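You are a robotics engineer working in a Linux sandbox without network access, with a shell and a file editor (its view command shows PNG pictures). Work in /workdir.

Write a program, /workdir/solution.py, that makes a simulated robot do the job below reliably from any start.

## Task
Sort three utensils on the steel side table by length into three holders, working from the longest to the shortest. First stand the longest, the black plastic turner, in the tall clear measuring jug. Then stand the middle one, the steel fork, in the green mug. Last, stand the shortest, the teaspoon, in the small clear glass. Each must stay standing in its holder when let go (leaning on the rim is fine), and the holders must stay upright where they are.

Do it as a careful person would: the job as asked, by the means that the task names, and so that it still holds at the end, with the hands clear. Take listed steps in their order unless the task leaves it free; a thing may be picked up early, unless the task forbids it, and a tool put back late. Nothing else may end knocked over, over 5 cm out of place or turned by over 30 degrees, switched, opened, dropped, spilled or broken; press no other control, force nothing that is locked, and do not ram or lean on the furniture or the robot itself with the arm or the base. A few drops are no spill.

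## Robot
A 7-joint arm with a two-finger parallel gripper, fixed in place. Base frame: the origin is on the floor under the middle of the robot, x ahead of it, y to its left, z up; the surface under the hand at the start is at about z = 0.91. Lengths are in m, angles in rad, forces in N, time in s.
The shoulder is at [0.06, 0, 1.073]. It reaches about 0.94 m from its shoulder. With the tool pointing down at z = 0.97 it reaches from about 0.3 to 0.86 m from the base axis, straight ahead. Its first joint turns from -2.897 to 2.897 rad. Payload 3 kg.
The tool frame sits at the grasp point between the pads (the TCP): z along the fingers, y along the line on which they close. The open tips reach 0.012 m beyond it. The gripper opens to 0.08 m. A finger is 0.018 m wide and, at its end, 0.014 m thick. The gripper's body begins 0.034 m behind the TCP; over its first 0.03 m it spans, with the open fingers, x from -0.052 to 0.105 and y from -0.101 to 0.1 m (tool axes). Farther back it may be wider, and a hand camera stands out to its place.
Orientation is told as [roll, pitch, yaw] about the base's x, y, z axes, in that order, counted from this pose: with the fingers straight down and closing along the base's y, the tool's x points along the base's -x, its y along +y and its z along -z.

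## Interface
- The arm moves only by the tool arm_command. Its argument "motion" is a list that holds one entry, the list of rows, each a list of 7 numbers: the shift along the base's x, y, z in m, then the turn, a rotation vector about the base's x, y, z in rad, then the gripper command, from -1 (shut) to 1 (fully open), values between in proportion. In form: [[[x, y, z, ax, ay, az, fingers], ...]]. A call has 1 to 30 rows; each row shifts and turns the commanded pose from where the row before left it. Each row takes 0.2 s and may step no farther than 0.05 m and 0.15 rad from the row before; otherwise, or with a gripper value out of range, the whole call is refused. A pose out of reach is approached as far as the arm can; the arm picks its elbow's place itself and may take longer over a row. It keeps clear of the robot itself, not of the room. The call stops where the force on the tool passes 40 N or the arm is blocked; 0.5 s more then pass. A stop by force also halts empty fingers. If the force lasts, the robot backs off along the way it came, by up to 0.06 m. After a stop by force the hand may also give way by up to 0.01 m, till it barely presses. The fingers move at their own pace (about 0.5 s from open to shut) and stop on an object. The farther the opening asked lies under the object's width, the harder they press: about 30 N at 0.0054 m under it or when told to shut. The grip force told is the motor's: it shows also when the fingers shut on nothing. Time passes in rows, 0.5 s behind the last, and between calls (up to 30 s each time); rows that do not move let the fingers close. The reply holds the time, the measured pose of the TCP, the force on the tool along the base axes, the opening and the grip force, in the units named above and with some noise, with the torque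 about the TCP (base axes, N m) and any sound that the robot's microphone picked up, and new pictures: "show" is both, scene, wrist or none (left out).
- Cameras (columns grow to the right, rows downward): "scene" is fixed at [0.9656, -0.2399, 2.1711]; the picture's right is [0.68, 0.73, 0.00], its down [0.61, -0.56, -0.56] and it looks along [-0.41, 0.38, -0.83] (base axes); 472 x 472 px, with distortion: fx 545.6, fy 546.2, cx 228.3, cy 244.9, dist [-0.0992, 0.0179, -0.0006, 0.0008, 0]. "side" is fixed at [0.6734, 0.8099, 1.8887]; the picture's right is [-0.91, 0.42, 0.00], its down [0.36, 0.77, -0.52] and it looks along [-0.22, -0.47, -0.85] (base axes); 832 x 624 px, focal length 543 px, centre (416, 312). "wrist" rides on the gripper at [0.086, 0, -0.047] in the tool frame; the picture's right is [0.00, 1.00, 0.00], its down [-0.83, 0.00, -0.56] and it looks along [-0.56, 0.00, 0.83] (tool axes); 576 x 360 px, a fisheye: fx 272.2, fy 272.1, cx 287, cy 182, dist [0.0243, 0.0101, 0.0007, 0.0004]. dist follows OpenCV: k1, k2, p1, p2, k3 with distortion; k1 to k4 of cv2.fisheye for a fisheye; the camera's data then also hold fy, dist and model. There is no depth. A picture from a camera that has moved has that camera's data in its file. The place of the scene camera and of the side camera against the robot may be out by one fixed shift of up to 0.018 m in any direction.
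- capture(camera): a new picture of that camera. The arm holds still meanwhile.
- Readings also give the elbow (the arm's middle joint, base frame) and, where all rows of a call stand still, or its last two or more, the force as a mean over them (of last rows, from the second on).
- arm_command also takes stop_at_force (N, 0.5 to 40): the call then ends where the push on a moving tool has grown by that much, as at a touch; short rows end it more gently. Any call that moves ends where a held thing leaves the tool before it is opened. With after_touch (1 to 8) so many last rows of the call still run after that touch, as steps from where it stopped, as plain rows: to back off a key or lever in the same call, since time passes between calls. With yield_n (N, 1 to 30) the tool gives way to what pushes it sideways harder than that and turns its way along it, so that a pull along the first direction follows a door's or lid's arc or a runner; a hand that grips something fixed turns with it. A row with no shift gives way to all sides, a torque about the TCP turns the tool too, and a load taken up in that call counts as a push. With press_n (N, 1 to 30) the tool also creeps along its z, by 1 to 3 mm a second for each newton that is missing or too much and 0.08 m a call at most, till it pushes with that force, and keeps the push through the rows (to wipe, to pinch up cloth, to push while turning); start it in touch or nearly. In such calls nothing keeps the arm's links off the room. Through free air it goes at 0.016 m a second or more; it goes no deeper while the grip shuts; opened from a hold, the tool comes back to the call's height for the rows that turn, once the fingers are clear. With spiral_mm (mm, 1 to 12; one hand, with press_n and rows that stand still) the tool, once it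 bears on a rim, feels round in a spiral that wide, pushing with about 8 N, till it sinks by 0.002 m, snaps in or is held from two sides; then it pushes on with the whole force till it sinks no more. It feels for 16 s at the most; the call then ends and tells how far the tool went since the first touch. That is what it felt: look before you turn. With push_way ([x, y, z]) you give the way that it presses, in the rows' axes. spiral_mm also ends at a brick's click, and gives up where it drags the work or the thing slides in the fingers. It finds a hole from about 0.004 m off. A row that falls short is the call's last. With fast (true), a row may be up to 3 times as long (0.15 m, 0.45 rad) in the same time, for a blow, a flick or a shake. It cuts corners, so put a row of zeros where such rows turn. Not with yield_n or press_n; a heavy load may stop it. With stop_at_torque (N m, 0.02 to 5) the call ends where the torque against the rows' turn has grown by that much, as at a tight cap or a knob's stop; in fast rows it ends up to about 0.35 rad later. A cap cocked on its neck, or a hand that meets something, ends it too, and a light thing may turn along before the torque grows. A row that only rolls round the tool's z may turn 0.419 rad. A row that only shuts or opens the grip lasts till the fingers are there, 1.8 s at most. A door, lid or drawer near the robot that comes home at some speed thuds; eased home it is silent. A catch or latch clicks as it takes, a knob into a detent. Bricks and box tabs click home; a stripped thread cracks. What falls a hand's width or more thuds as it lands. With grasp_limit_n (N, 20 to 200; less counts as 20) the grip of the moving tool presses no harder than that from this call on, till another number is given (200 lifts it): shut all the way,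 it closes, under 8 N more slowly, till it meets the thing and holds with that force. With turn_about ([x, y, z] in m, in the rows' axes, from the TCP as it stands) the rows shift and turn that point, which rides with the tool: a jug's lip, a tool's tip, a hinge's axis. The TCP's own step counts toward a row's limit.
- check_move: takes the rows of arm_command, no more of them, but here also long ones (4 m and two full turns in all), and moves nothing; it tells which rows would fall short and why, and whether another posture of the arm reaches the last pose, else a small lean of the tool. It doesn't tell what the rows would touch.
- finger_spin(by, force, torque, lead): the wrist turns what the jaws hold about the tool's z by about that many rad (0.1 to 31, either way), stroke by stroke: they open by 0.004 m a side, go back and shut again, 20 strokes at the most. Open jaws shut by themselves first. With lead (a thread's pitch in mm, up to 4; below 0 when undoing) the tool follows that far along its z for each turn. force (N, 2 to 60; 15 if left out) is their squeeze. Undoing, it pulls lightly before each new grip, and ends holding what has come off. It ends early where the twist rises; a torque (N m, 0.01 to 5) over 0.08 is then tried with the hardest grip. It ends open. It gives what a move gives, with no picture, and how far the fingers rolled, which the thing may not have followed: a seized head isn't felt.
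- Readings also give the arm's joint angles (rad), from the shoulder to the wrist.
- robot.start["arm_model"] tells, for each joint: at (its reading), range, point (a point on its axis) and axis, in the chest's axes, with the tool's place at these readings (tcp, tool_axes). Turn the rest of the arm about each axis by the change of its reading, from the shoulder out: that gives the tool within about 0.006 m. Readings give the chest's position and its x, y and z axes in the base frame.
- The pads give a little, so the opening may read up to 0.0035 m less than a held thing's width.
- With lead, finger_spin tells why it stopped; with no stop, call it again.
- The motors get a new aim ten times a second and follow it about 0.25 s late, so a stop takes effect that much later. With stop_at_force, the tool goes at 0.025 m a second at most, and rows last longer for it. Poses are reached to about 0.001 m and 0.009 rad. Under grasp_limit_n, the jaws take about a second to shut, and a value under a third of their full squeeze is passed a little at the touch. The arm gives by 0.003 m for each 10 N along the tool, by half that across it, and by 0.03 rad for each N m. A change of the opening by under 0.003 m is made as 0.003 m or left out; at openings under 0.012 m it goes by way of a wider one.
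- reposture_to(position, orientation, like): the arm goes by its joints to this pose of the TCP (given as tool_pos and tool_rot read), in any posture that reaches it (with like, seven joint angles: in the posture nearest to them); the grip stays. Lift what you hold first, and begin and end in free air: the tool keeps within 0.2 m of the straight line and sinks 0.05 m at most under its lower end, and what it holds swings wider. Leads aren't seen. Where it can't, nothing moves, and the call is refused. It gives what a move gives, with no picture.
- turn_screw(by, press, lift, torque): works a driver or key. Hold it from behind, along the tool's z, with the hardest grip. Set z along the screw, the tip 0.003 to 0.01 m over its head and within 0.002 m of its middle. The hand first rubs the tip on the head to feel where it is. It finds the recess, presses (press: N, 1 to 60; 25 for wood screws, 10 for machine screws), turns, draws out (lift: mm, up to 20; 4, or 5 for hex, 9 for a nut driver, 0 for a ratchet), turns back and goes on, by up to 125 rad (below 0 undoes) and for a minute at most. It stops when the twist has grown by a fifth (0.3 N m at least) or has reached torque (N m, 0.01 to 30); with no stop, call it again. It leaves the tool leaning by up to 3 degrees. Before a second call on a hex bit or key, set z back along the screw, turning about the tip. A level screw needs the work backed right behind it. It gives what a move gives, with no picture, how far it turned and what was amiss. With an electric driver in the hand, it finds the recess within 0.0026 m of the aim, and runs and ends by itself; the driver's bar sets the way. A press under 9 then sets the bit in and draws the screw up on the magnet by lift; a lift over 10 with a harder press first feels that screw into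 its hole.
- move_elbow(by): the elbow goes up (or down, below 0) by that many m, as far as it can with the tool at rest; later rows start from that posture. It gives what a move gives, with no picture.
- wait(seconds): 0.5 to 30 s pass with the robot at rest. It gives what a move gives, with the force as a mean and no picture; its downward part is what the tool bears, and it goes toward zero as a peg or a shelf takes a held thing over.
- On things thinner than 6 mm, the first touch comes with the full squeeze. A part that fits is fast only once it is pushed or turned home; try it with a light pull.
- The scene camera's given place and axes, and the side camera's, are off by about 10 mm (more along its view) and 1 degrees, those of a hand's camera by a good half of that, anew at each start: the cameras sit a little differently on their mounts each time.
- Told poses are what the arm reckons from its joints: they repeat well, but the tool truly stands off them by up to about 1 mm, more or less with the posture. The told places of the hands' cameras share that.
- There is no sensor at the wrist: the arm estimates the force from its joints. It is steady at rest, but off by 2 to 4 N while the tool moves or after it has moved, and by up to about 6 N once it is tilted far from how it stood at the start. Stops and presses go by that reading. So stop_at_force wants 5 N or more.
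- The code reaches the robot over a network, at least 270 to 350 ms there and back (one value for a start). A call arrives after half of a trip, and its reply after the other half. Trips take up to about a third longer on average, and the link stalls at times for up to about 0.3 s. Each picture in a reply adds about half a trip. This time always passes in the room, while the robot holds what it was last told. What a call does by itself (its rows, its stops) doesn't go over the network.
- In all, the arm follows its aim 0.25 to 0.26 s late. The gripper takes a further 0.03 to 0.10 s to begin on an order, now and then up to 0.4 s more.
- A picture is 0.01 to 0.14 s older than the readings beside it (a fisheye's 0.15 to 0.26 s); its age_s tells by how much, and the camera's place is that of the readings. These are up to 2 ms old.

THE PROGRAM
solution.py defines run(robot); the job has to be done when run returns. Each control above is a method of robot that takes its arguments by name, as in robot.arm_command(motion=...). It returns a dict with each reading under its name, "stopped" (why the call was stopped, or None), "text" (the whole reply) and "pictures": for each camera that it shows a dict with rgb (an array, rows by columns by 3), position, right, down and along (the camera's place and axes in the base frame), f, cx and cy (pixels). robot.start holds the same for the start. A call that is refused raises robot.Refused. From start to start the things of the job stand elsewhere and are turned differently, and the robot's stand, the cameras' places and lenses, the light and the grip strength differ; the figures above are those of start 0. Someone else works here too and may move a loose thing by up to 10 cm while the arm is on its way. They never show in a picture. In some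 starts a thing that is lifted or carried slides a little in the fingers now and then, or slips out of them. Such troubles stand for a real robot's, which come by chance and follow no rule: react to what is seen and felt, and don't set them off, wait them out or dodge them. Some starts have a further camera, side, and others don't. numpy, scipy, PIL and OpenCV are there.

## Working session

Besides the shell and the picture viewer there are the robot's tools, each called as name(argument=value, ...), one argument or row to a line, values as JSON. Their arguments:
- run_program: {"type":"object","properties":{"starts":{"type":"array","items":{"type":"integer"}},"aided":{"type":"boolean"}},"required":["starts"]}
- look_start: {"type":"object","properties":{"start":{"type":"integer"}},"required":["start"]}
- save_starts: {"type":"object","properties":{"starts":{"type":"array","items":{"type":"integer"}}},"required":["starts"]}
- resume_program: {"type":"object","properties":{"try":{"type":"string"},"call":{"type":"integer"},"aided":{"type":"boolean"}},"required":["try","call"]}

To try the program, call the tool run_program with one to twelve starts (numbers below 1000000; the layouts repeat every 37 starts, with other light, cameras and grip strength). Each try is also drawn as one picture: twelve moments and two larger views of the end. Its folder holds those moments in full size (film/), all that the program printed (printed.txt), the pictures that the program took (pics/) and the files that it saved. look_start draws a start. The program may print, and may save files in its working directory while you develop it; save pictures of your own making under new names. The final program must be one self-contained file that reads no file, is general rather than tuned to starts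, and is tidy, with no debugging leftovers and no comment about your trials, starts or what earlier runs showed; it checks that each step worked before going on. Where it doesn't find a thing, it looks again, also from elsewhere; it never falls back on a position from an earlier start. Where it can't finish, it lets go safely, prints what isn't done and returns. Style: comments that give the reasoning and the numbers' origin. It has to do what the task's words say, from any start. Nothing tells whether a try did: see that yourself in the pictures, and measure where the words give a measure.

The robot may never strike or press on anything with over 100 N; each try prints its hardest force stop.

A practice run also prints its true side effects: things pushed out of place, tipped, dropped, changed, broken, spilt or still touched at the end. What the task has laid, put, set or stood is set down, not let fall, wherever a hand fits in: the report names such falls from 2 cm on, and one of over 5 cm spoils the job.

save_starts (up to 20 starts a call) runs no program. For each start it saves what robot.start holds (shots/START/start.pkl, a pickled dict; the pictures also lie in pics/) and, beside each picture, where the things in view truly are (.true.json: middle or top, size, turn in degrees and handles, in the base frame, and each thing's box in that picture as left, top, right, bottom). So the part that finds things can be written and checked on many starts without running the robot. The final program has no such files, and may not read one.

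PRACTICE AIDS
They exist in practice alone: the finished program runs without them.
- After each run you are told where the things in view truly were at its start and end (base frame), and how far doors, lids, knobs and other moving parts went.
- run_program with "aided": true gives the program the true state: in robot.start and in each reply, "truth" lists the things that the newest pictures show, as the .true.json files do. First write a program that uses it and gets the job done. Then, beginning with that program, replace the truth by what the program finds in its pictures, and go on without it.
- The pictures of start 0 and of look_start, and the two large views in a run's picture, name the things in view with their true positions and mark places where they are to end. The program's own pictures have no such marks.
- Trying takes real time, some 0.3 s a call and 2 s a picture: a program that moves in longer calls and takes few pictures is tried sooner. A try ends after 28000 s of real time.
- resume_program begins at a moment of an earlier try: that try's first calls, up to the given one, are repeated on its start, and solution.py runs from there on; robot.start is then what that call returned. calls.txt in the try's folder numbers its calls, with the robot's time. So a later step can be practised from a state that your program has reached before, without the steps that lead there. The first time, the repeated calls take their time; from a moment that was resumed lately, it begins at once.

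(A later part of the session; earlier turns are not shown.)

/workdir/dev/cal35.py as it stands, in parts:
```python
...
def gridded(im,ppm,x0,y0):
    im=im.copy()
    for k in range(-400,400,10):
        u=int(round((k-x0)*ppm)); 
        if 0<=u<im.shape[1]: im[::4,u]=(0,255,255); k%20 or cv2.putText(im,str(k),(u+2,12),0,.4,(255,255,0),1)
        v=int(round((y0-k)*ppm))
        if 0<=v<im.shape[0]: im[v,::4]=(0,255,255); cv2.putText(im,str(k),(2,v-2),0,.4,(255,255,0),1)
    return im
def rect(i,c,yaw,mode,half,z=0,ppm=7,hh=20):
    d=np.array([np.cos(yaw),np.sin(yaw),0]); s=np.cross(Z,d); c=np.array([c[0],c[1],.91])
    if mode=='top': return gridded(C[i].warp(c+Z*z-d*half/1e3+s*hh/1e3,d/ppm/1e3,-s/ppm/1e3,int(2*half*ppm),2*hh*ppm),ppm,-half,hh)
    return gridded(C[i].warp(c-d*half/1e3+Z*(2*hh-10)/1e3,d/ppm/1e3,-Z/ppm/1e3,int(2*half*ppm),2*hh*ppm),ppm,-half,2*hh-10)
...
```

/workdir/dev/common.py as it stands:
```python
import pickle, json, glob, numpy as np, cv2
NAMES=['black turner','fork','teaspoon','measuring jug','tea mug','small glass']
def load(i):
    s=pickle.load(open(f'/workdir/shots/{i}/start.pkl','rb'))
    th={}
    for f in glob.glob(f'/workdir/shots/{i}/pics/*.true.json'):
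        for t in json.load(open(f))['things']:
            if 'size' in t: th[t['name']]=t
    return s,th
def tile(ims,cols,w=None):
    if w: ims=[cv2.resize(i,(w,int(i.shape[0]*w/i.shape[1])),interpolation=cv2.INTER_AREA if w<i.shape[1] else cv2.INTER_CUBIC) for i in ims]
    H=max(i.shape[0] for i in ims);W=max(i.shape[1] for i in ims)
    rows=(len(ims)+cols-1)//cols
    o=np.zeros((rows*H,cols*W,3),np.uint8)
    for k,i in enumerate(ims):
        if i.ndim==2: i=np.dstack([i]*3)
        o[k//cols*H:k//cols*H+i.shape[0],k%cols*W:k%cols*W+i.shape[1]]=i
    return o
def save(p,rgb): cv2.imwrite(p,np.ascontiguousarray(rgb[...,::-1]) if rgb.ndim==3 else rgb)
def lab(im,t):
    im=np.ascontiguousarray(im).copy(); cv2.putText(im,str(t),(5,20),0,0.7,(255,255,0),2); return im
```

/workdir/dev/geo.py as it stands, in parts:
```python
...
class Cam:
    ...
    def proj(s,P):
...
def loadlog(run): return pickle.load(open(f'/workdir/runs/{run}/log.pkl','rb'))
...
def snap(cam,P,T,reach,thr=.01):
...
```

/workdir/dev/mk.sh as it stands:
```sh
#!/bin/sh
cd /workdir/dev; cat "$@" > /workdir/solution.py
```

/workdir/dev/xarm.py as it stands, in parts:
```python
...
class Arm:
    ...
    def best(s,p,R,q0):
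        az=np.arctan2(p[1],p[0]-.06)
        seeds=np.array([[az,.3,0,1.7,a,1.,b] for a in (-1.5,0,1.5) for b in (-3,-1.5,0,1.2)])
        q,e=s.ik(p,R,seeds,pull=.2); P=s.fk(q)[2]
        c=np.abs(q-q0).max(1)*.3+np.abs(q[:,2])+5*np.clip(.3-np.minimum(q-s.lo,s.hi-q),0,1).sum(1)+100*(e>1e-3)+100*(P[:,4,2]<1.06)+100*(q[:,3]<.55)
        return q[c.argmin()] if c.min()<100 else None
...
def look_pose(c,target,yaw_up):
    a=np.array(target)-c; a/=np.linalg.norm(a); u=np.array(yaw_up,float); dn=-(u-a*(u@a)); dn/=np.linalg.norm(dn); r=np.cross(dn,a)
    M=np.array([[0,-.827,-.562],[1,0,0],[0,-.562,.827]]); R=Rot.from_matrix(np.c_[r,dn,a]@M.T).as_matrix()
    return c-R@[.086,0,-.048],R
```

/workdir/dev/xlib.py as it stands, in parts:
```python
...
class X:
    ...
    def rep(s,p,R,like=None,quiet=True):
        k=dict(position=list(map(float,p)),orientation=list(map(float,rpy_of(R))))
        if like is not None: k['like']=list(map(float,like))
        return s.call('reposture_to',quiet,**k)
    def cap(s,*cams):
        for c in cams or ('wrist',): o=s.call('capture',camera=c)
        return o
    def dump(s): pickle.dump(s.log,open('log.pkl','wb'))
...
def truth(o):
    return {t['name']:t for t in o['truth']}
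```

View /workdir/dev/a.png

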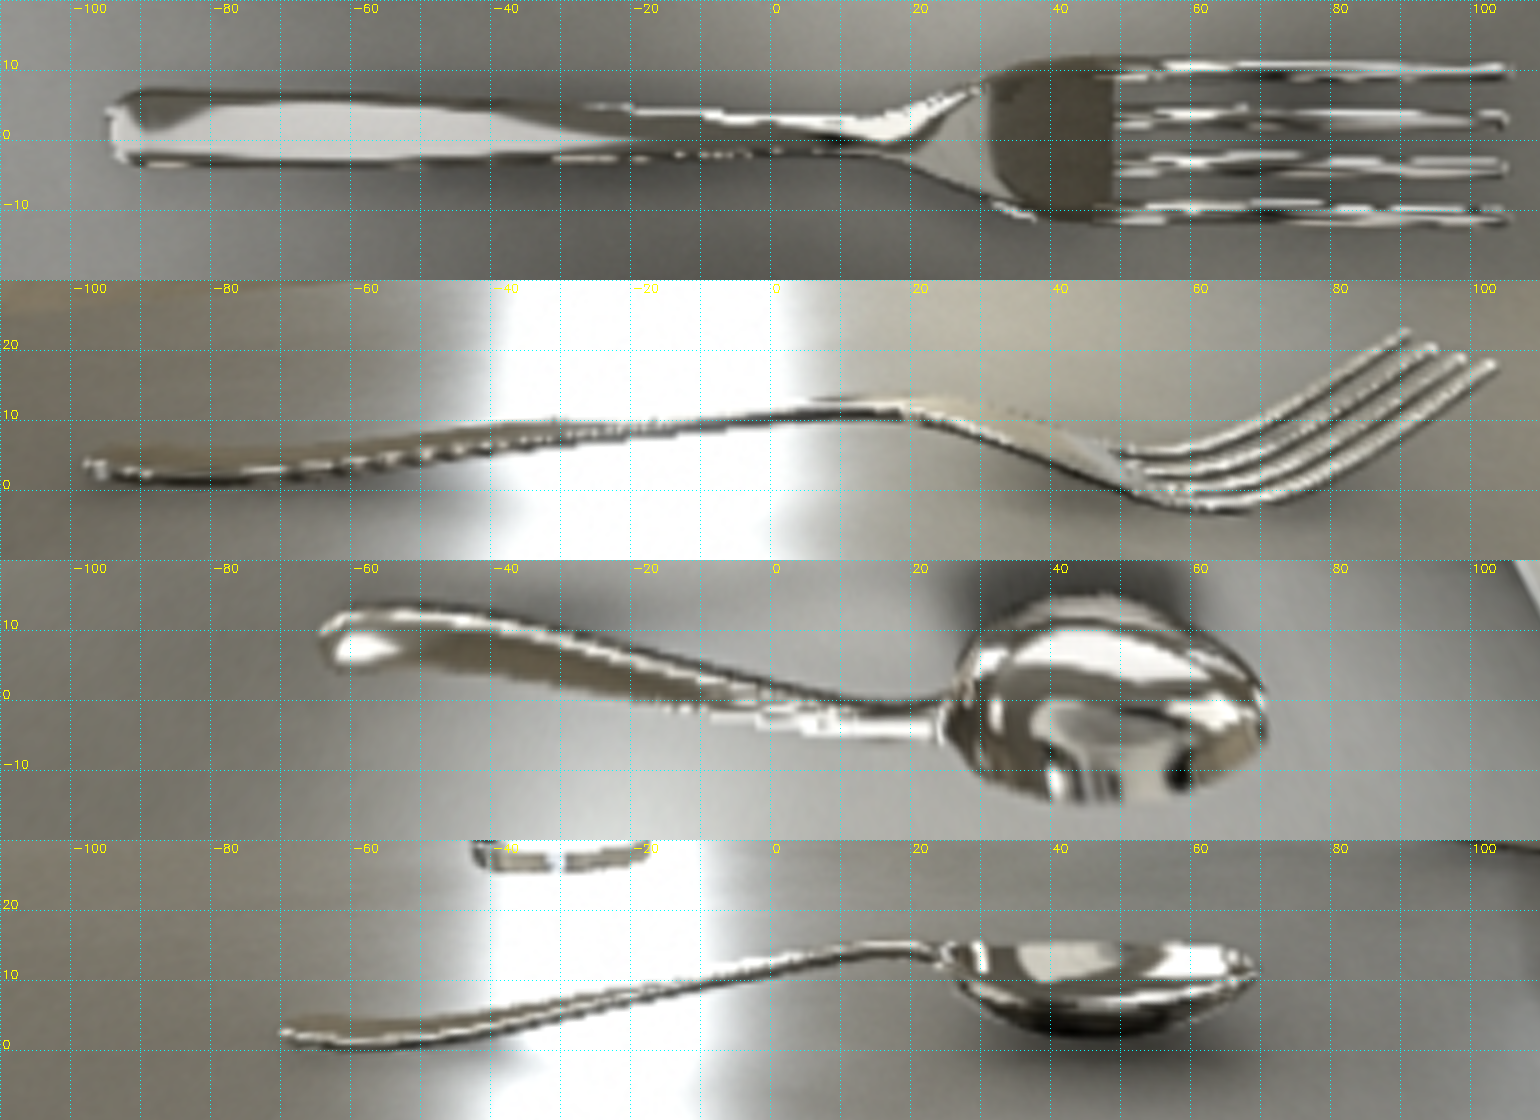

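```bash
cd /workdir/dev; cat > fitturner.py <<'E'
from cal35 import *
# outline of the turner: knots along the axis (tip at +), half width and height
def shape(v):
    x0,y0,yaw=v[:3]; zs=v[3:7]; xt,xe,xn,xs,wt,ws,wn,we,th=v[7:16]
    d=np.array([np.cos(yaw),np.sin(yaw),0]); s=np.cross(Z,d); o=np.array([x0,y0,.91])
    zf=lambda x: np.interp(x,[-.105,0,.02,.105],zs)
    P=[];Tn=[]
    def seg(a,b,n):
        for t in np.linspace(.08,.92,n):
            f=lambda t:(lambda x,y:o+d*x+s*y+Z*zf(x))(a[0]+(b[0]-a[0])*t,a[1]+(b[1]-a[1])*t)
            P.append(f(t)); Tn.append((f(t+.01)-f(t))*100)
    seg((xt,-.03),(xt,.03),12)
    for g in (1,-1):
        seg((xt-.008,g*wt),(xs+.008,g*ws),10); seg((xn-.004,g*wn),(xe+.015,g*we),14)
    seg((xe,-.003),(xe,.003),4)
    return np.array(P),np.array(Tn)
v=np.r_[.186,.429,np.radians(95),.033,.018,.014,.006,.105,-.105,.005,.035,.042,.04,.011,.012,0]
for reach in (14,10,6,4,3,2):
    ob=[(i,)+snap(C[i],*shape(v),reach,.05) for i in (37,42,51,59)]
    v0=v.copy()
    def res(v): return np.concatenate([((C[i].proj(shape(v)[0])-q)*n).sum(1)[ok] for i,ok,q,n in ob]+[(v-v0)*200,[1e4*(v[7]+v[8])]])
    s=least_squares(res,v,loss='cauchy',f_scale=reach/4,x_scale=1e-3); v=s.x
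print(np.round(v,4),np.median(np.abs(s.fun)))
yaw=v[2]; d=np.array([np.cos(yaw),np.sin(yaw),0]); sd=np.cross(Z,d); o=np.array([v[0],v[1],.91])
ppm=7; X=(np.arange(220*ppm)/ppm-110)/1e3; Y=(50-np.arange(100*ppm)/ppm)/1e3
G=o+X[None,:,None]*d+Y[:,None,None]*sd+np.interp(X,[-.105,0,.02,.105],v[3:7])[None,:,None]*Z
uv=C[37].proj(G).astype(np.float32); im=cv2.remap(C[37].rgb,uv[...,0],uv[...,1],cv2.INTER_CUBIC)
gam=lambda im:(255*(im/255.)**.5).astype(np.uint8)
save('a.png',tile([gridded(gam(im),ppm,-110,50),gam(rect(42,o,yaw,'side',110,hh=35))],1))
E
python3 fitturner.py
```

```text
[ 2.200e-03 -9.000e-04 -2.200e-03 -2.000e-03  4.900e-03  4.300e-03
  1.720e-01  4.782e-01  1.043e-01  9.287e-01] 0.5431555041202719 517
[ 0.002  -0.0011 -0.0023 -0.0029  0.0055  0.0045  0.1721  0.4782  0.1044
  0.9287] 0.5077214051414703 521
[ 0.002  -0.0011 -0.0023 -0.0028  0.0061  0.005   0.1721  0.4781  0.1043
  0.9287] 0.46963543360203985 519
[ 0.0019 -0.001  -0.0023 -0.0027  0.0067  0.0053  0.172   0.4782  0.1043
  0.9287] 0.4679980544636319 513
[ 0.0018 -0.0011 -0.0022 -0.0029  0.0072  0.0056  0.172   0.4782  0.1043
  0.9286] 0.42755217024015996 499
[ 0.1865  0.4292  1.6546  0.0364  0.0144  0.0103  0.0071  0.1047 -0.1047
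  0.0051  0.0348  0.0418  0.0419  0.012   0.0137  0.    ] 0.25138306482932543
```

View /workdir/dev/a.png

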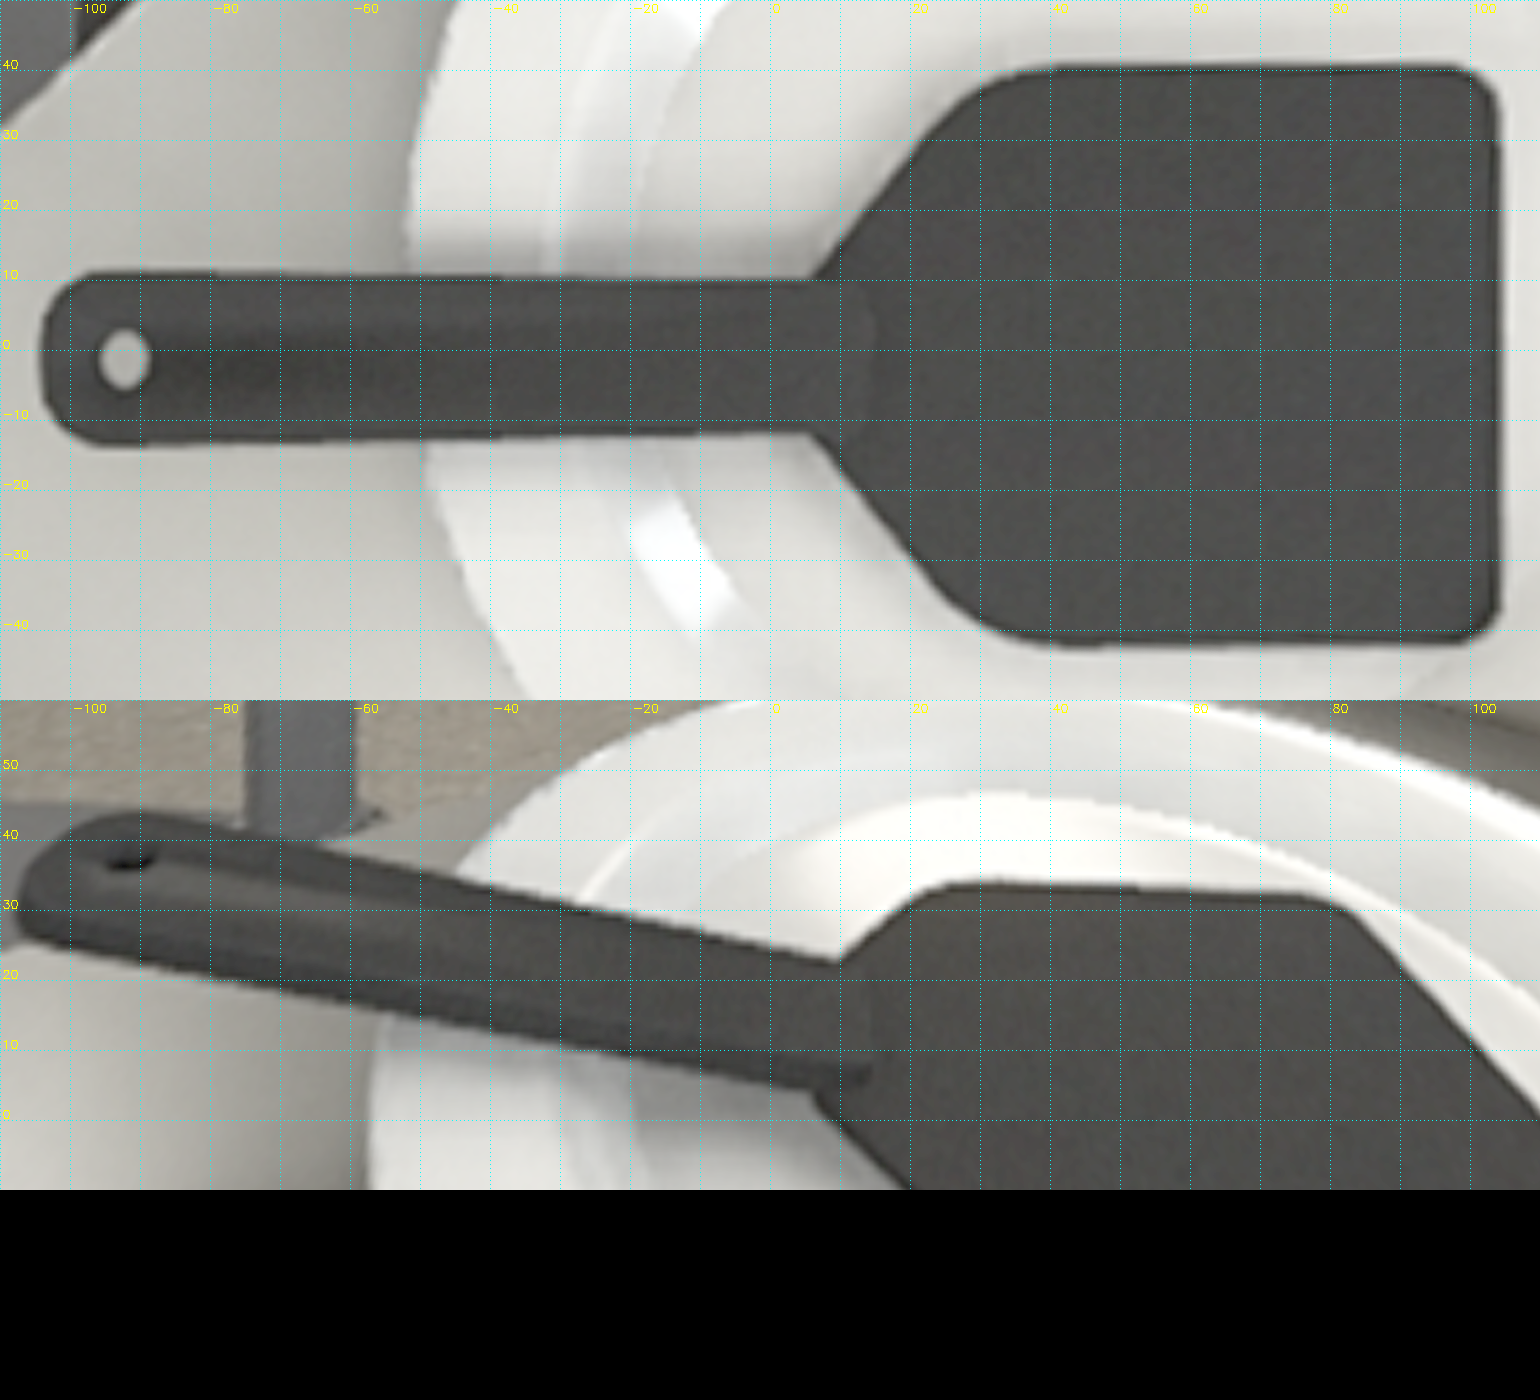

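```bash
cd /workdir/dev; python3 - <<'E'
from common import *
from geo import *
for i in range(40):
    s,th=load(i); p=s['pictures']['scene']; a=p['position']+p['along']*(.91-p['position'][2])/p['along'][2]
    az=lambda c:np.degrees(np.arctan2(c[1],c[0]-.06))
    A=[az(th[n]['centre']) for n in NAMES]
    print(i,'aim r%.2f az%.0f'%(np.hypot(a[0]-.06,a[1]),az(a)),'things %.0f..%.0f'%(min(A)-az(a),max(A)-az(a)),end=' | ' if i%3<2 else '\n')
E
cat > e3.py <<'E'
def run(robot):
    x=X(robot); arm=Arm(robot.start)
    p=robot.start['pictures']['scene']; a=p['position']+p['along']*(.91-p['position'][2])/p['along'][2]
    az0=np.arctan2(a[1],a[0]-.06); sh=np.array([.06,0,0]); u=lambda a:np.array([np.cos(a),np.sin(a),0])
    r=np.radians
    try:
        # azimuth, camera radius, height, yaw off radial, look-out angle
        for da,rad,h,dy,out in ((32,.33,.47,-15,12),(0,.30,.50,0,25),(-32,.33,.47,20,22),(-28,.58,.42,35,12),(0,.56,.42,0,16),(22,.58,.42,-35,14)):
            c=sh+u(az0+r(da))*rad+Z*(.91+h); f=u(az0+r(da+dy))
            p,R=look_pose(c,c-Z+f*np.tan(r(out)),-f)
            q=arm.best(p,R,np.array(x.last['joint angles']))
            if q is None: print('no ik',da,rad); continue
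            x.rep(p,R,like=q); x.cap()
        x.cap('scene')
    finally: x.dump()
E
./mk.sh xlib.py xarm.py e3.py
```

```text
0 aim r0.44 az51 things -35..19 | 1 aim r0.49 az13 things -9..50 | 2 aim r0.51 az1 things 6..66
3 aim r0.36 az3 things -8..68 | 4 aim r0.78 az65 things -49..9 | 5 aim r0.32 az32 things -47..34
6 aim r0.37 az56 things -55..14 | 7 aim r0.49 az46 things -36..25 | 8 aim r0.33 az36 things -46..41
9 aim r0.54 az23 things -8..50 | 10 aim r0.39 az52 things -41..29 | 11 aim r0.42 az51 things -47..24
12 aim r0.53 az66 things -54..8 | 13 aim r0.33 az55 things -52..22 | 14 aim r0.54 az9 things -10..57
15 aim r0.53 az-40 things -5..58 | 16 aim r0.30 az6 things 2..75 | 17 aim r0.34 az28 things -43..38
18 aim r0.45 az32 things -34..39 | 19 aim r0.31 az12 things -20..58 | 20 aim r0.35 az-6 things 10..70
21 aim r0.42 az17 things -17..60 | 22 aim r0.36 az27 things -26..41 | 23 aim r0.51 az25 things -27..42
24 aim r0.35 az12 things 8..62 | 25 aim r0.50 az11 things -2..59 | 26 aim r0.32 az23 things -8..49
27 aim r0.42 az35 things -31..42 | 28 aim r0.49 az23 things -19..45 | 29 aim r0.58 az18 things -11..46
30 aim r0.31 az8 things -14..60 | 31 aim r0.39 az20 things 5..48 | 32 aim r0.41 az17 things -18..46
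33 aim r0.51 az47 things -52..27 | 34 aim r0.59 az59 things -60..4 | 35 aim r0.38 az33 things -22..41
36 aim r0.45 az63 things -71..14 | 37 aim r0.54 az19 things -3..51 | 38 aim r0.40 az39 things -35..24
39 aim r0.56 az61 things -54..7 | 
```

```bash
cd /workdir/dev; python3 - <<'E'
s=open('e3.py').read()
s=s.replace("az0=np.arctan2(a[1],a[0]-.06);","a=truth(robot.start)['black turner']['centre']; az0=np.arctan2(a[1],a[0]-.06)-.7;")
open('e3.py','w').write(s)
E
./mk.sh xlib.py xarm.py e3.py
```

```text
(no output)
```

run_program(
  starts=[0,1,2,3,5,8,12,15,18,20],
  aided=true,
)

```text
start 0: the program ran to its end; ended at 8 s after 7 calls; force stops 0; side effects: none; picture: runs/005_start0/film.png
truly, at the start (base frame, m): black turner middle [0.186, 0.358, 0.932], turned -85.0 degrees; measuring jug middle [0.612, 0.158, 0.982], turned -10.0 degrees; fork middle [0.704, 0.472, 0.921], turned -136.0 degrees; tea mug middle [0.35, 0.168, 0.957], turned -17.0 degrees; teaspoon middle [0.576, 0.701, 0.917], turned 3.0 degrees; small glass middle [0.427, 0.557, 0.95], turned 100.0 degrees
truly, at the end (base frame, m): black turner middle [0.186, 0.358, 0.932], turned -85.0 degrees; measuring jug middle [0.612, 0.158, 0.982], turned -10.0 degrees; fork middle [0.704, 0.472, 0.921], turned -136.0 degrees; tea mug middle [0.35, 0.168, 0.957], turned -17.0 degrees; teaspoon middle [0.576, 0.701, 0.917], turned 3.0 degrees; small glass middle [0.427, 0.557, 0.95], turned 100.0 degrees
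no ik -28 0.58
no ik 0 0.56
no ik 22 0.58

start 1: the program ran to its end; ended at 8 s after 7 calls; force stops 0; side effects: none; picture: runs/005_start1/film.png
truly, at the start (base frame, m): black turner middle [0.222, 0.323, 0.932], turned -85.0 degrees; measuring jug middle [0.473, 0.031, 0.982], turned 103.0 degrees; fork middle [0.723, 0.206, 0.921], turned -123.0 degrees; tea mug middle [0.548, 0.21, 0.957], turned 0.0 degrees; teaspoon middle [0.764, 0.419, 0.917], turned -129.0 degrees; small glass middle [0.322, 0.522, 0.95], turned 117.0 degrees
truly, at the end (base frame, m): black turner middle [0.222, 0.323, 0.932], turned -85.0 degrees; measuring jug middle [0.473, 0.031, 0.982], turned 103.0 degrees; fork middle [0.723, 0.206, 0.921], turned -123.0 degrees; tea mug middle [0.548, 0.21, 0.957], turned 0.0 degrees; teaspoon middle [0.764, 0.419, 0.917], turned -129.0 degrees; small glass middle [0.322, 0.522, 0.95], turned 117.0 degrees
no ik -28 0.58
no ik 0 0.56
no ik 22 0.58

start 2: the program ran to its end; ended at 8 s after 7 calls; force stops 0; side effects: none; picture: runs/005_start2/film.png
truly, at the start (base frame, m): black turner middle [0.222, 0.394, 0.932], turned -85.0 degrees; measuring jug middle [0.548, 0.058, 0.982], turned -127.0 degrees; fork middle [0.525, 0.401, 0.921], turned 135.0 degrees; tea mug middle [0.446, 0.337, 0.957], turned -22.0 degrees; teaspoon middle [0.709, 0.426, 0.917], turned -166.0 degrees; small glass middle [0.639, 0.649, 0.95], turned -6.0 degrees
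truly, at the end (base frame, m): black turner middle [0.222, 0.394, 0.932], turned -85.0 degrees; measuring jug middle [0.548, 0.058, 0.982], turned -127.0 degrees; fork middle [0.525, 0.401, 0.921], turned 135.0 degrees; tea mug middle [0.446, 0.337, 0.957], turned -22.0 degrees; teaspoon middle [0.709, 0.426, 0.917], turned -166.0 degrees; small glass middle [0.639, 0.649, 0.95], turned -6.0 degrees
no ik -28 0.58
no ik 0 0.56
no ik 22 0.58

start 3: the program ran to its end; ended at 9 s after 7 calls; force stops 0; side effects: none; picture: runs/005_start3/film.png
truly, at the start (base frame, m): black turner middle [0.186, 0.358, 0.932], turned -85.0 degrees; measuring jug middle [0.593, -0.047, 0.982], turned 34.0 degrees; fork middle [0.747, 0.325, 0.921], turned -19.0 degrees; tea mug middle [0.529, 0.423, 0.957], turned -146.0 degrees; teaspoon middle [0.599, 0.61, 0.917], turned 135.0 degrees; small glass middle [0.445, 0.605, 0.95], turned 49.0 degrees
truly, at the end (base frame, m): black turner middle [0.186, 0.358, 0.932], turned -85.0 degrees; measuring jug middle [0.593, -0.047, 0.982], turned 34.0 degrees; fork middle [0.747, 0.325, 0.921], turned -19.0 degrees; tea mug middle [0.529, 0.423, 0.957], turned -146.0 degrees; teaspoon middle [0.599, 0.61, 0.917], turned 135.0 degrees; small glass middle [0.445, 0.605, 0.95], turned 49.0 degrees
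no ik -28 0.58
no ik 0 0.56
no ik 22 0.58

start 5: the program ran to its end; ended at 9 s after 7 calls; force stops 0; side effects: none; picture: runs/005_start5/film.png
truly, at the start (base frame, m): black turner middle [0.186, 0.288, 0.932], turned -85.0 degrees; measuring jug middle [0.579, -0.139, 0.982], turned -82.0 degrees; fork middle [0.699, 0.047, 0.921], turned -33.0 degrees; tea mug middle [0.43, 0.182, 0.957], turned 102.0 degrees; teaspoon middle [0.655, 0.537, 0.917], turned -139.0 degrees; small glass middle [0.68, 0.252, 0.95], turned -84.0 degrees; white dish middle [0.172, 0.337, 0.921], turned 135.0 degrees
truly, at the end (base frame, m): black turner middle [0.186, 0.288, 0.932], turned -85.0 degrees; measuring jug middle [0.579, -0.139, 0.982], turned -82.0 degrees; fork middle [0.699, 0.047, 0.921], turned -33.0 degrees; tea mug middle [0.43, 0.182, 0.957], turned 102.0 degrees; teaspoon middle [0.655, 0.537, 0.917], turned -139.0 degrees; small glass middle [0.68, 0.252, 0.95], turned -84.0 degrees
no ik -28 0.58
no ik 0 0.56
no ik 22 0.58

start 8: the program ran to its end; ended at 9 s after 7 calls; force stops 0; side effects: none; picture: runs/005_start8/film.png
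truly, at the start (base frame, m): black turner middle [0.151, 0.394, 0.932], turned -85.0 degrees; measuring jug middle [0.647, -0.107, 0.982], turned 137.0 degrees; fork middle [0.801, 0.405, 0.921], turned -4.0 degrees; tea mug middle [0.716, 0.152, 0.957], turned -65.0 degrees; teaspoon middle [0.578, 0.358, 0.917], turned 142.0 degrees; small glass middle [0.437, 0.46, 0.95], turned -97.0 degrees; white dish middle [0.136, 0.443, 0.921], turned 135.0 degrees; cured ham slice middle [0.016, 0.603, 0.953], its own corners [[0.035, 0.643, 0.953], [-0.025, 0.586, 0.951], [-0.002, 0.559, 0.957], [0.059, 0.618, 0.955]], 64% lying open; cured ham slice middle [-0.063, 0.566, 0.958], its own corners [[-0.037, 0.569, 0.951], [-0.07, 0.589, 0.951], [-0.078, 0.571, 0.973], [-0.054, 0.558, 0.972]], 38% lying open; cured ham slice middle [-0.067, 0.593, 0.96], its own corners [[-0.035, 0.581, 0.966], [-0.08, 0.617, 0.968], [-0.099, 0.581, 0.958], [-0.072, 0.572, 0.975]], 54% lying open
truly, at the end (base frame, m): black turner middle [0.151, 0.394, 0.932], turned -85.0 degrees; measuring jug middle [0.647, -0.107, 0.982], turned 137.0 degrees; fork middle [0.801, 0.405, 0.921], turned -4.0 degrees; tea mug middle [0.716, 0.152, 0.957], turned -65.0 degrees; teaspoon middle [0.578, 0.358, 0.917], turned 142.0 degrees; small glass middle [0.437, 0.46, 0.95], turned -97.0 degrees
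no ik -28 0.58
no ik 0 0.56
no ik 22 0.58

start 12: the program ran to its end; ended at 9 s after 7 calls; force stops 0; side effects: none; picture: runs/005_start12/film.png
truly, at the start (base frame, m): black turner middle [0.151, 0.323, 0.932], turned -85.0 degrees; measuring jug middle [0.39, 0.069, 0.982], turned -31.0 degrees; fork middle [0.699, 0.312, 0.921], turned 166.0 degrees; tea mug middle [0.519, 0.156, 0.957], turned 49.0 degrees; teaspoon middle [0.642, 0.547, 0.917], turned 130.0 degrees; small glass middle [0.491, 0.667, 0.95], turned -11.0 degrees; cured ham slice middle [-0.063, 0.495, 0.958], its own corners [[-0.037, 0.498, 0.951], [-0.07, 0.518, 0.951], [-0.078, 0.5, 0.973], [-0.054, 0.487, 0.972]], 38% lying open; cured ham slice middle [0.016, 0.532, 0.953], its own corners [[0.035, 0.572, 0.953], [-0.025, 0.515, 0.951], [-0.002, 0.488, 0.957], [0.059, 0.548, 0.955]], 64% lying open; cured ham slice middle [-0.067, 0.522, 0.96], its own corners [[-0.035, 0.51, 0.966], [-0.08, 0.546, 0.968], [-0.099, 0.51, 0.958], [-0.072, 0.501, 0.975]], 54% lying open; white dish middle [0.136, 0.372, 0.921], turned 135.0 degrees
truly, at the end (base frame, m): black turner middle [0.151, 0.323, 0.932], turned -85.0 degrees; measuring jug middle [0.39, 0.069, 0.982], turned -31.0 degrees; fork middle [0.699, 0.312, 0.921], turned 166.0 degrees; tea mug middle [0.519, 0.156, 0.957], turned 49.0 degrees; teaspoon middle [0.642, 0.547, 0.917], turned 130.0 degrees; small glass middle [0.491, 0.667, 0.95], turned -11.0 degrees
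no ik -28 0.58
no ik 0 0.56
no ik 22 0.58

start 15: the program ran to its end; ended at 9 s after 7 calls; force stops 0; side effects: none; picture: runs/005_start15/film.png
truly, at the start (base frame, m): black turner middle [0.435, 0.122, 0.932], turned -129.0 degrees; measuring jug middle [0.466, -0.405, 0.982], turned -142.0 degrees; fork middle [0.759, -0.149, 0.921], turned -93.0 degrees; tea mug middle [0.545, -0.086, 0.957], turned 126.0 degrees; teaspoon middle [0.645, 0.094, 0.917], turned 123.0 degrees; small glass middle [0.881, -0.108, 0.95], turned -167.0 degrees
truly, at the end (base frame, m): black turner middle [0.435, 0.122, 0.932], turned -129.0 degrees; measuring jug middle [0.466, -0.405, 0.982], turned -142.0 degrees; fork middle [0.759, -0.149, 0.921], turned -93.0 degrees; tea mug middle [0.545, -0.086, 0.957], turned 126.0 degrees; teaspoon middle [0.645, 0.094, 0.917], turned 123.0 degrees; small glass middle [0.881, -0.108, 0.95], turned -167.0 degrees
no ik -28 0.58
no ik 0 0.56
no ik 22 0.58

start 18: the program ran to its end; ended at 9 s after 7 calls; force stops 0; side effects: none; picture: runs/005_start18/film.png
truly, at the start (base frame, m): black turner middle [0.186, 0.358, 0.932], turned -85.0 degrees; measuring jug middle [0.642, -0.027, 0.982], turned 20.0 degrees; fork middle [0.542, 0.235, 0.921], turned 30.0 degrees; tea mug middle [0.437, 0.41, 0.957], turned 87.0 degrees; teaspoon middle [0.45, 0.762, 0.917], turned 41.0 degrees; small glass middle [0.721, 0.534, 0.95], turned -57.0 degrees
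truly, at the end (base frame, m): black turner middle [0.186, 0.358, 0.932], turned -85.0 degrees; measuring jug middle [0.642, -0.027, 0.982], turned 20.0 degrees; fork middle [0.542, 0.235, 0.921], turned 30.0 degrees; tea mug middle [0.437, 0.41, 0.957], turned 87.0 degrees; teaspoon middle [0.45, 0.762, 0.917], turned 41.0 degrees; small glass middle [0.721, 0.534, 0.95], turned -57.0 degrees
no ik -28 0.58
no ik 0 0.56
no ik 22 0.58

start 20: the program ran to its end; ended at 8 s after 7 calls; force stops 0; side effects: none; picture: runs/005_start20/film.png
truly, at the start (base frame, m): black turner middle [0.222, 0.323, 0.932], turned -85.0 degrees; measuring jug middle [0.717, 0.046, 0.982], turned 170.0 degrees; fork middle [0.789, 0.403, 0.921], turned 28.0 degrees; tea mug middle [0.394, 0.139, 0.957], turned -21.0 degrees; teaspoon middle [0.615, 0.276, 0.917], turned 147.0 degrees; small glass middle [0.484, 0.445, 0.95], turned 64.0 degrees
truly, at the end (base frame, m): black turner middle [0.222, 0.323, 0.932], turned -85.0 degrees; measuring jug middle [0.717, 0.046, 0.982], turned 170.0 degrees; fork middle [0.789, 0.403, 0.921], turned 28.0 degrees; tea mug middle [0.394, 0.139, 0.957], turned -21.0 degrees; teaspoon middle [0.615, 0.276, 0.917], turned 147.0 degrees; small glass middle [0.484, 0.445, 0.95], turned 64.0 degrees
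no ik -28 0.58
no ik 0 0.56
no ik 22 0.58
```

```bash
ls /workdir/runs
```

```text
003_start0
004_start35
005_start0
005_start1
005_start12
005_start15
005_start18
005_start2
005_start20
005_start3
005_start5
005_start8
```

```bash
cd /workdir/dev; cat xlib.py xarm.py > /tmp/t.py; cat >> /tmp/t.py <<'E'
s=pickle.load(open('/workdir/shots/0/start.pkl','rb')); arm=Arm(s)
az0=.5; sh=np.array([.06,0,0]); u=lambda a:np.array([np.cos(a),np.sin(a),0]); r=np.radians
for da,rad,h,dy,out in ((-28,.52,.36,35,20),(0,.52,.36,0,22),(22,.52,.36,-35,20),(0,.5,.38,0,22),(0,.6,.36,180,-5),(0,.55,.33,90,10)):
    c=sh+u(az0+r(da))*rad+Z*(.91+h); f=u(az0+r(da+dy))
    p,R=look_pose(c,c-Z+f*np.tan(r(out)),-f)
    print(p,arm.best(p,R,arm.at))
E
python3 /tmp/t.py; sed -i 's/(-28,.58,.42,35,12),(0,.56,.42,0,16),(22,.58,.42,-35,14)/(-28,.52,.36,35,20),(0,.52,.36,0,22),(22,.52,.36,-35,20)/' e3.py; ./mk.sh xlib.py xarm.py e3.py
```

```text
[0.63814922 0.04760809 1.20237188] [ 1.26585525e-01  2.20751928e-01  1.75500528e-04  1.41161903e+00
 -1.18293546e-01  1.72695010e+00 -5.01201480e-01]
[0.58121008 0.28473836 1.20491185] [5.00279185e-01 2.74842733e-01 4.12427242e-07 1.32560024e+00
 1.32859313e-04 1.75385746e+00 1.30798570e-04]
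[0.4586694  0.42140926 1.20237188] [ 7.69110480e-01  2.21052821e-01 -3.92726821e-05  1.41123238e+00
  1.18518037e-01  1.72699873e+00  5.01456951e-01]
[0.56365843 0.27514985 1.22491185] [5.00286700e-01 2.12125456e-01 4.76495380e-07 1.36183934e+00
 1.32587577e-04 1.78033564e+00 1.40272981e-04]
[0.55468453 0.27024739 1.178449  ] [ 5.00705247e-01 -2.87910318e-01 -3.04081656e-04  2.37070630e+00
 -8.33607958e-04  3.74452556e-01 -3.14069881e+00]
[0.51449558 0.31525773 1.16096624] [ 7.46324473e-01  2.18525903e-02 -1.19528513e-04  1.82541746e+00
 -4.13958829e-01  1.41708795e+00 -1.23499116e+00]
```

run_program(
  starts=[0,1,3,5,8,12,15,18],
  aided=true,
)

```text
start 0: the program ran to its end; ended at 17 s after 13 calls; force stops 0; side effects: none; picture: runs/006_start0/film.png
truly, at the start (base frame, m): black turner middle [0.186, 0.358, 0.932], turned -85.0 degrees; measuring jug middle [0.612, 0.158, 0.982], turned -10.0 degrees; fork middle [0.704, 0.472, 0.921], turned -136.0 degrees; tea mug middle [0.35, 0.168, 0.957], turned -17.0 degrees; teaspoon middle [0.576, 0.701, 0.917], turned 3.0 degrees; small glass middle [0.427, 0.557, 0.95], turned 100.0 degrees
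truly, at the end (base frame, m): black turner middle [0.186, 0.358, 0.932], turned -85.0 degrees; measuring jug middle [0.612, 0.158, 0.982], turned -10.0 degrees; fork middle [0.704, 0.472, 0.921], turned -136.0 degrees; tea mug middle [0.35, 0.168, 0.957], turned -17.0 degrees; teaspoon middle [0.576, 0.701, 0.917], turned 3.0 degrees; small glass middle [0.427, 0.557, 0.95], turned 100.0 degrees; white dish middle [0.172, 0.407, 0.921], turned 135.0 degrees

start 1: the program ran to its end; ended at 16 s after 13 calls; force stops 0; side effects: none; picture: runs/006_start1/film.png
truly, at the start (base frame, m): black turner middle [0.222, 0.323, 0.932], turned -85.0 degrees; measuring jug middle [0.473, 0.031, 0.982], turned 103.0 degrees; fork middle [0.723, 0.206, 0.921], turned -123.0 degrees; tea mug middle [0.548, 0.21, 0.957], turned 0.0 degrees; teaspoon middle [0.764, 0.419, 0.917], turned -129.0 degrees; small glass middle [0.322, 0.522, 0.95], turned 117.0 degrees
truly, at the end (base frame, m): black turner middle [0.222, 0.323, 0.932], turned -85.0 degrees; measuring jug middle [0.473, 0.031, 0.982], turned 103.0 degrees; fork middle [0.723, 0.206, 0.921], turned -123.0 degrees; tea mug middle [0.548, 0.21, 0.957], turned 0.0 degrees; teaspoon middle [0.764, 0.419, 0.917], turned -129.0 degrees; small glass middle [0.322, 0.522, 0.95], turned 117.0 degrees; white dish middle [0.207, 0.372, 0.921], turned 135.0 degrees

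start 3: the program ran to its end; ended at 16 s after 13 calls; force stops 0; side effects: none; picture: runs/006_start3/film.png
truly, at the start (base frame, m): black turner middle [0.186, 0.358, 0.932], turned -85.0 degrees; measuring jug middle [0.593, -0.047, 0.982], turned 34.0 degrees; fork middle [0.747, 0.325, 0.921], turned -19.0 degrees; tea mug middle [0.529, 0.423, 0.957], turned -146.0 degrees; teaspoon middle [0.599, 0.61, 0.917], turned 135.0 degrees; small glass middle [0.445, 0.605, 0.95], turned 49.0 degrees
truly, at the end (base frame, m): black turner middle [0.186, 0.358, 0.932], turned -85.0 degrees; measuring jug middle [0.593, -0.047, 0.982], turned 34.0 degrees; fork middle [0.747, 0.325, 0.921], turned -19.0 degrees; tea mug middle [0.529, 0.423, 0.957], turned -146.0 degrees; teaspoon middle [0.599, 0.61, 0.917], turned 135.0 degrees; small glass middle [0.445, 0.605, 0.95], turned 49.0 degrees; white dish middle [0.172, 0.407, 0.921], turned 135.0 degrees

start 5: the program ran to its end; ended at 16 s after 13 calls; force stops 0; side effects: none; picture: runs/006_start5/film.png
truly, at the start (base frame, m): black turner middle [0.186, 0.288, 0.932], turned -85.0 degrees; measuring jug middle [0.579, -0.139, 0.982], turned -82.0 degrees; fork middle [0.699, 0.047, 0.921], turned -33.0 degrees; tea mug middle [0.43, 0.182, 0.957], turned 102.0 degrees; teaspoon middle [0.655, 0.537, 0.917], turned -139.0 degrees; small glass middle [0.68, 0.252, 0.95], turned -84.0 degrees; white dish middle [0.172, 0.337, 0.921], turned 135.0 degrees
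truly, at the end (base frame, m): black turner middle [0.186, 0.288, 0.932], turned -85.0 degrees; measuring jug middle [0.579, -0.139, 0.982], turned -82.0 degrees; fork middle [0.699, 0.047, 0.921], turned -33.0 degrees; tea mug middle [0.43, 0.182, 0.957], turned 102.0 degrees; teaspoon middle [0.655, 0.537, 0.917], turned -139.0 degrees; small glass middle [0.68, 0.252, 0.95], turned -84.0 degrees; white dish middle [0.172, 0.337, 0.921], turned 135.0 degrees; greasing pad middle [0.368, 0.721, 0.942], turned 135.0 degrees

start 8: the program ran to its end; ended at 16 s after 13 calls; force stops 0; side effects: none; picture: runs/006_start8/film.png
truly, at the start (base frame, m): black turner middle [0.151, 0.394, 0.932], turned -85.0 degrees; measuring jug middle [0.647, -0.107, 0.982], turned 137.0 degrees; fork middle [0.801, 0.405, 0.921], turned -4.0 degrees; tea mug middle [0.716, 0.152, 0.957], turned -65.0 degrees; teaspoon middle [0.578, 0.358, 0.917], turned 142.0 degrees; small glass middle [0.437, 0.46, 0.95], turned -97.0 degrees; white dish middle [0.136, 0.443, 0.921], turned 135.0 degrees; cured ham slice middle [0.016, 0.603, 0.953], its own corners [[0.035, 0.643, 0.953], [-0.025, 0.586, 0.951], [-0.002, 0.559, 0.957], [0.059, 0.618, 0.955]], 64% lying open; cured ham slice middle [-0.063, 0.566, 0.958], its own corners [[-0.037, 0.569, 0.951], [-0.07, 0.589, 0.951], [-0.078, 0.571, 0.973], [-0.054, 0.558, 0.972]], 38% lying open; cured ham slice middle [-0.067, 0.593, 0.96], its own corners [[-0.035, 0.581, 0.966], [-0.08, 0.617, 0.968], [-0.099, 0.581, 0.958], [-0.072, 0.572, 0.975]], 54% lying open
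truly, at the end (base frame, m): black turner middle [0.151, 0.394, 0.932], turned -85.0 degrees; measuring jug middle [0.647, -0.107, 0.982], turned 137.0 degrees; fork middle [0.801, 0.405, 0.921], turned -4.0 degrees; tea mug middle [0.716, 0.152, 0.957], turned -65.0 degrees; teaspoon middle [0.578, 0.358, 0.917], turned 142.0 degrees; small glass middle [0.437, 0.46, 0.95], turned -97.0 degrees; white dish middle [0.136, 0.443, 0.921], turned 135.0 degrees; greasing pad middle [0.332, 0.827, 0.942], turned 135.0 degrees

start 12: the program ran to its end; ended at 17 s after 13 calls; force stops 0; side effects: none; picture: runs/006_start12/film.png
truly, at the start (base frame, m): black turner middle [0.151, 0.323, 0.932], turned -85.0 degrees; measuring jug middle [0.39, 0.069, 0.982], turned -31.0 degrees; fork middle [0.699, 0.312, 0.921], turned 166.0 degrees; tea mug middle [0.519, 0.156, 0.957], turned 49.0 degrees; teaspoon middle [0.642, 0.547, 0.917], turned 130.0 degrees; small glass middle [0.491, 0.667, 0.95], turned -11.0 degrees; cured ham slice middle [-0.063, 0.495, 0.958], its own corners [[-0.037, 0.498, 0.951], [-0.07, 0.518, 0.951], [-0.078, 0.5, 0.973], [-0.054, 0.487, 0.972]], 38% lying open; cured ham slice middle [0.016, 0.532, 0.953], its own corners [[0.035, 0.572, 0.953], [-0.025, 0.515, 0.951], [-0.002, 0.488, 0.957], [0.059, 0.548, 0.955]], 64% lying open; cured ham slice middle [-0.067, 0.522, 0.96], its own corners [[-0.035, 0.51, 0.966], [-0.08, 0.546, 0.968], [-0.099, 0.51, 0.958], [-0.072, 0.501, 0.975]], 54% lying open; white dish middle [0.136, 0.372, 0.921], turned 135.0 degrees
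truly, at the end (base frame, m): black turner middle [0.151, 0.323, 0.932], turned -85.0 degrees; measuring jug middle [0.39, 0.069, 0.982], turned -31.0 degrees; fork middle [0.699, 0.312, 0.921], turned 166.0 degrees; tea mug middle [0.519, 0.156, 0.957], turned 49.0 degrees; teaspoon middle [0.642, 0.547, 0.917], turned 130.0 degrees; small glass middle [0.491, 0.667, 0.95], turned -11.0 degrees; white dish middle [0.136, 0.372, 0.921], turned 135.0 degrees; greasing pad middle [0.332, 0.757, 0.942], turned 135.0 degrees

start 15: the program ran to its end; ended at 16 s after 13 calls; force stops 0; side effects: none; picture: runs/006_start15/film.png
truly, at the start (base frame, m): black turner middle [0.435, 0.122, 0.932], turned -129.0 degrees; measuring jug middle [0.466, -0.405, 0.982], turned -142.0 degrees; fork middle [0.759, -0.149, 0.921], turned -93.0 degrees; tea mug middle [0.545, -0.086, 0.957], turned 126.0 degrees; teaspoon middle [0.645, 0.094, 0.917], turned 123.0 degrees; small glass middle [0.881, -0.108, 0.95], turned -167.0 degrees
truly, at the end (base frame, m): black turner middle [0.435, 0.122, 0.932], turned -129.0 degrees; measuring jug middle [0.466, -0.405, 0.982], turned -142.0 degrees; fork middle [0.759, -0.149, 0.921], turned -93.0 degrees; tea mug middle [0.545, -0.086, 0.957], turned 126.0 degrees; teaspoon middle [0.645, 0.094, 0.917], turned 123.0 degrees; small glass middle [0.881, -0.108, 0.95], turned -167.0 degrees; white dish middle [0.459, 0.167, 0.921], turned 90.0 degrees

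start 18: the program ran to its end; ended at 17 s after 13 calls; force stops 0; side effects: none; picture: runs/006_start18/film.png
truly, at the start (base frame, m): black turner middle [0.186, 0.358, 0.932], turned -85.0 degrees; measuring jug middle [0.642, -0.027, 0.982], turned 20.0 degrees; fork middle [0.542, 0.235, 0.921], turned 30.0 degrees; tea mug middle [0.437, 0.41, 0.957], turned 87.0 degrees; teaspoon middle [0.45, 0.762, 0.917], turned 41.0 degrees; small glass middle [0.721, 0.534, 0.95], turned -57.0 degrees
truly, at the end (base frame, m): black turner middle [0.186, 0.358, 0.932], turned -85.0 degrees; measuring jug middle [0.642, -0.027, 0.982], turned 20.0 degrees; fork middle [0.542, 0.235, 0.921], turned 30.0 degrees; tea mug middle [0.437, 0.41, 0.957], turned 87.0 degrees; teaspoon middle [0.45, 0.762, 0.917], turned 41.0 degrees; small glass middle [0.721, 0.534, 0.95], turned -57.0 degrees; white dish middle [0.172, 0.407, 0.921], turned 135.0 degrees
```

```bash
cd /workdir/dev; python3 -c "
from common import *
from geo import *
ims=[]
for r in (8,15):
    L=loadlog(f'006_start{r}')
    ims+=[lab(o['pictures']['wrist']['rgb'],i) for i,(n,k,o) in enumerate(L) if i and 'wrist' in o.get('pictures',{})]
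save('a.png',tile(ims,3))
"
```

```text
(no output)
```

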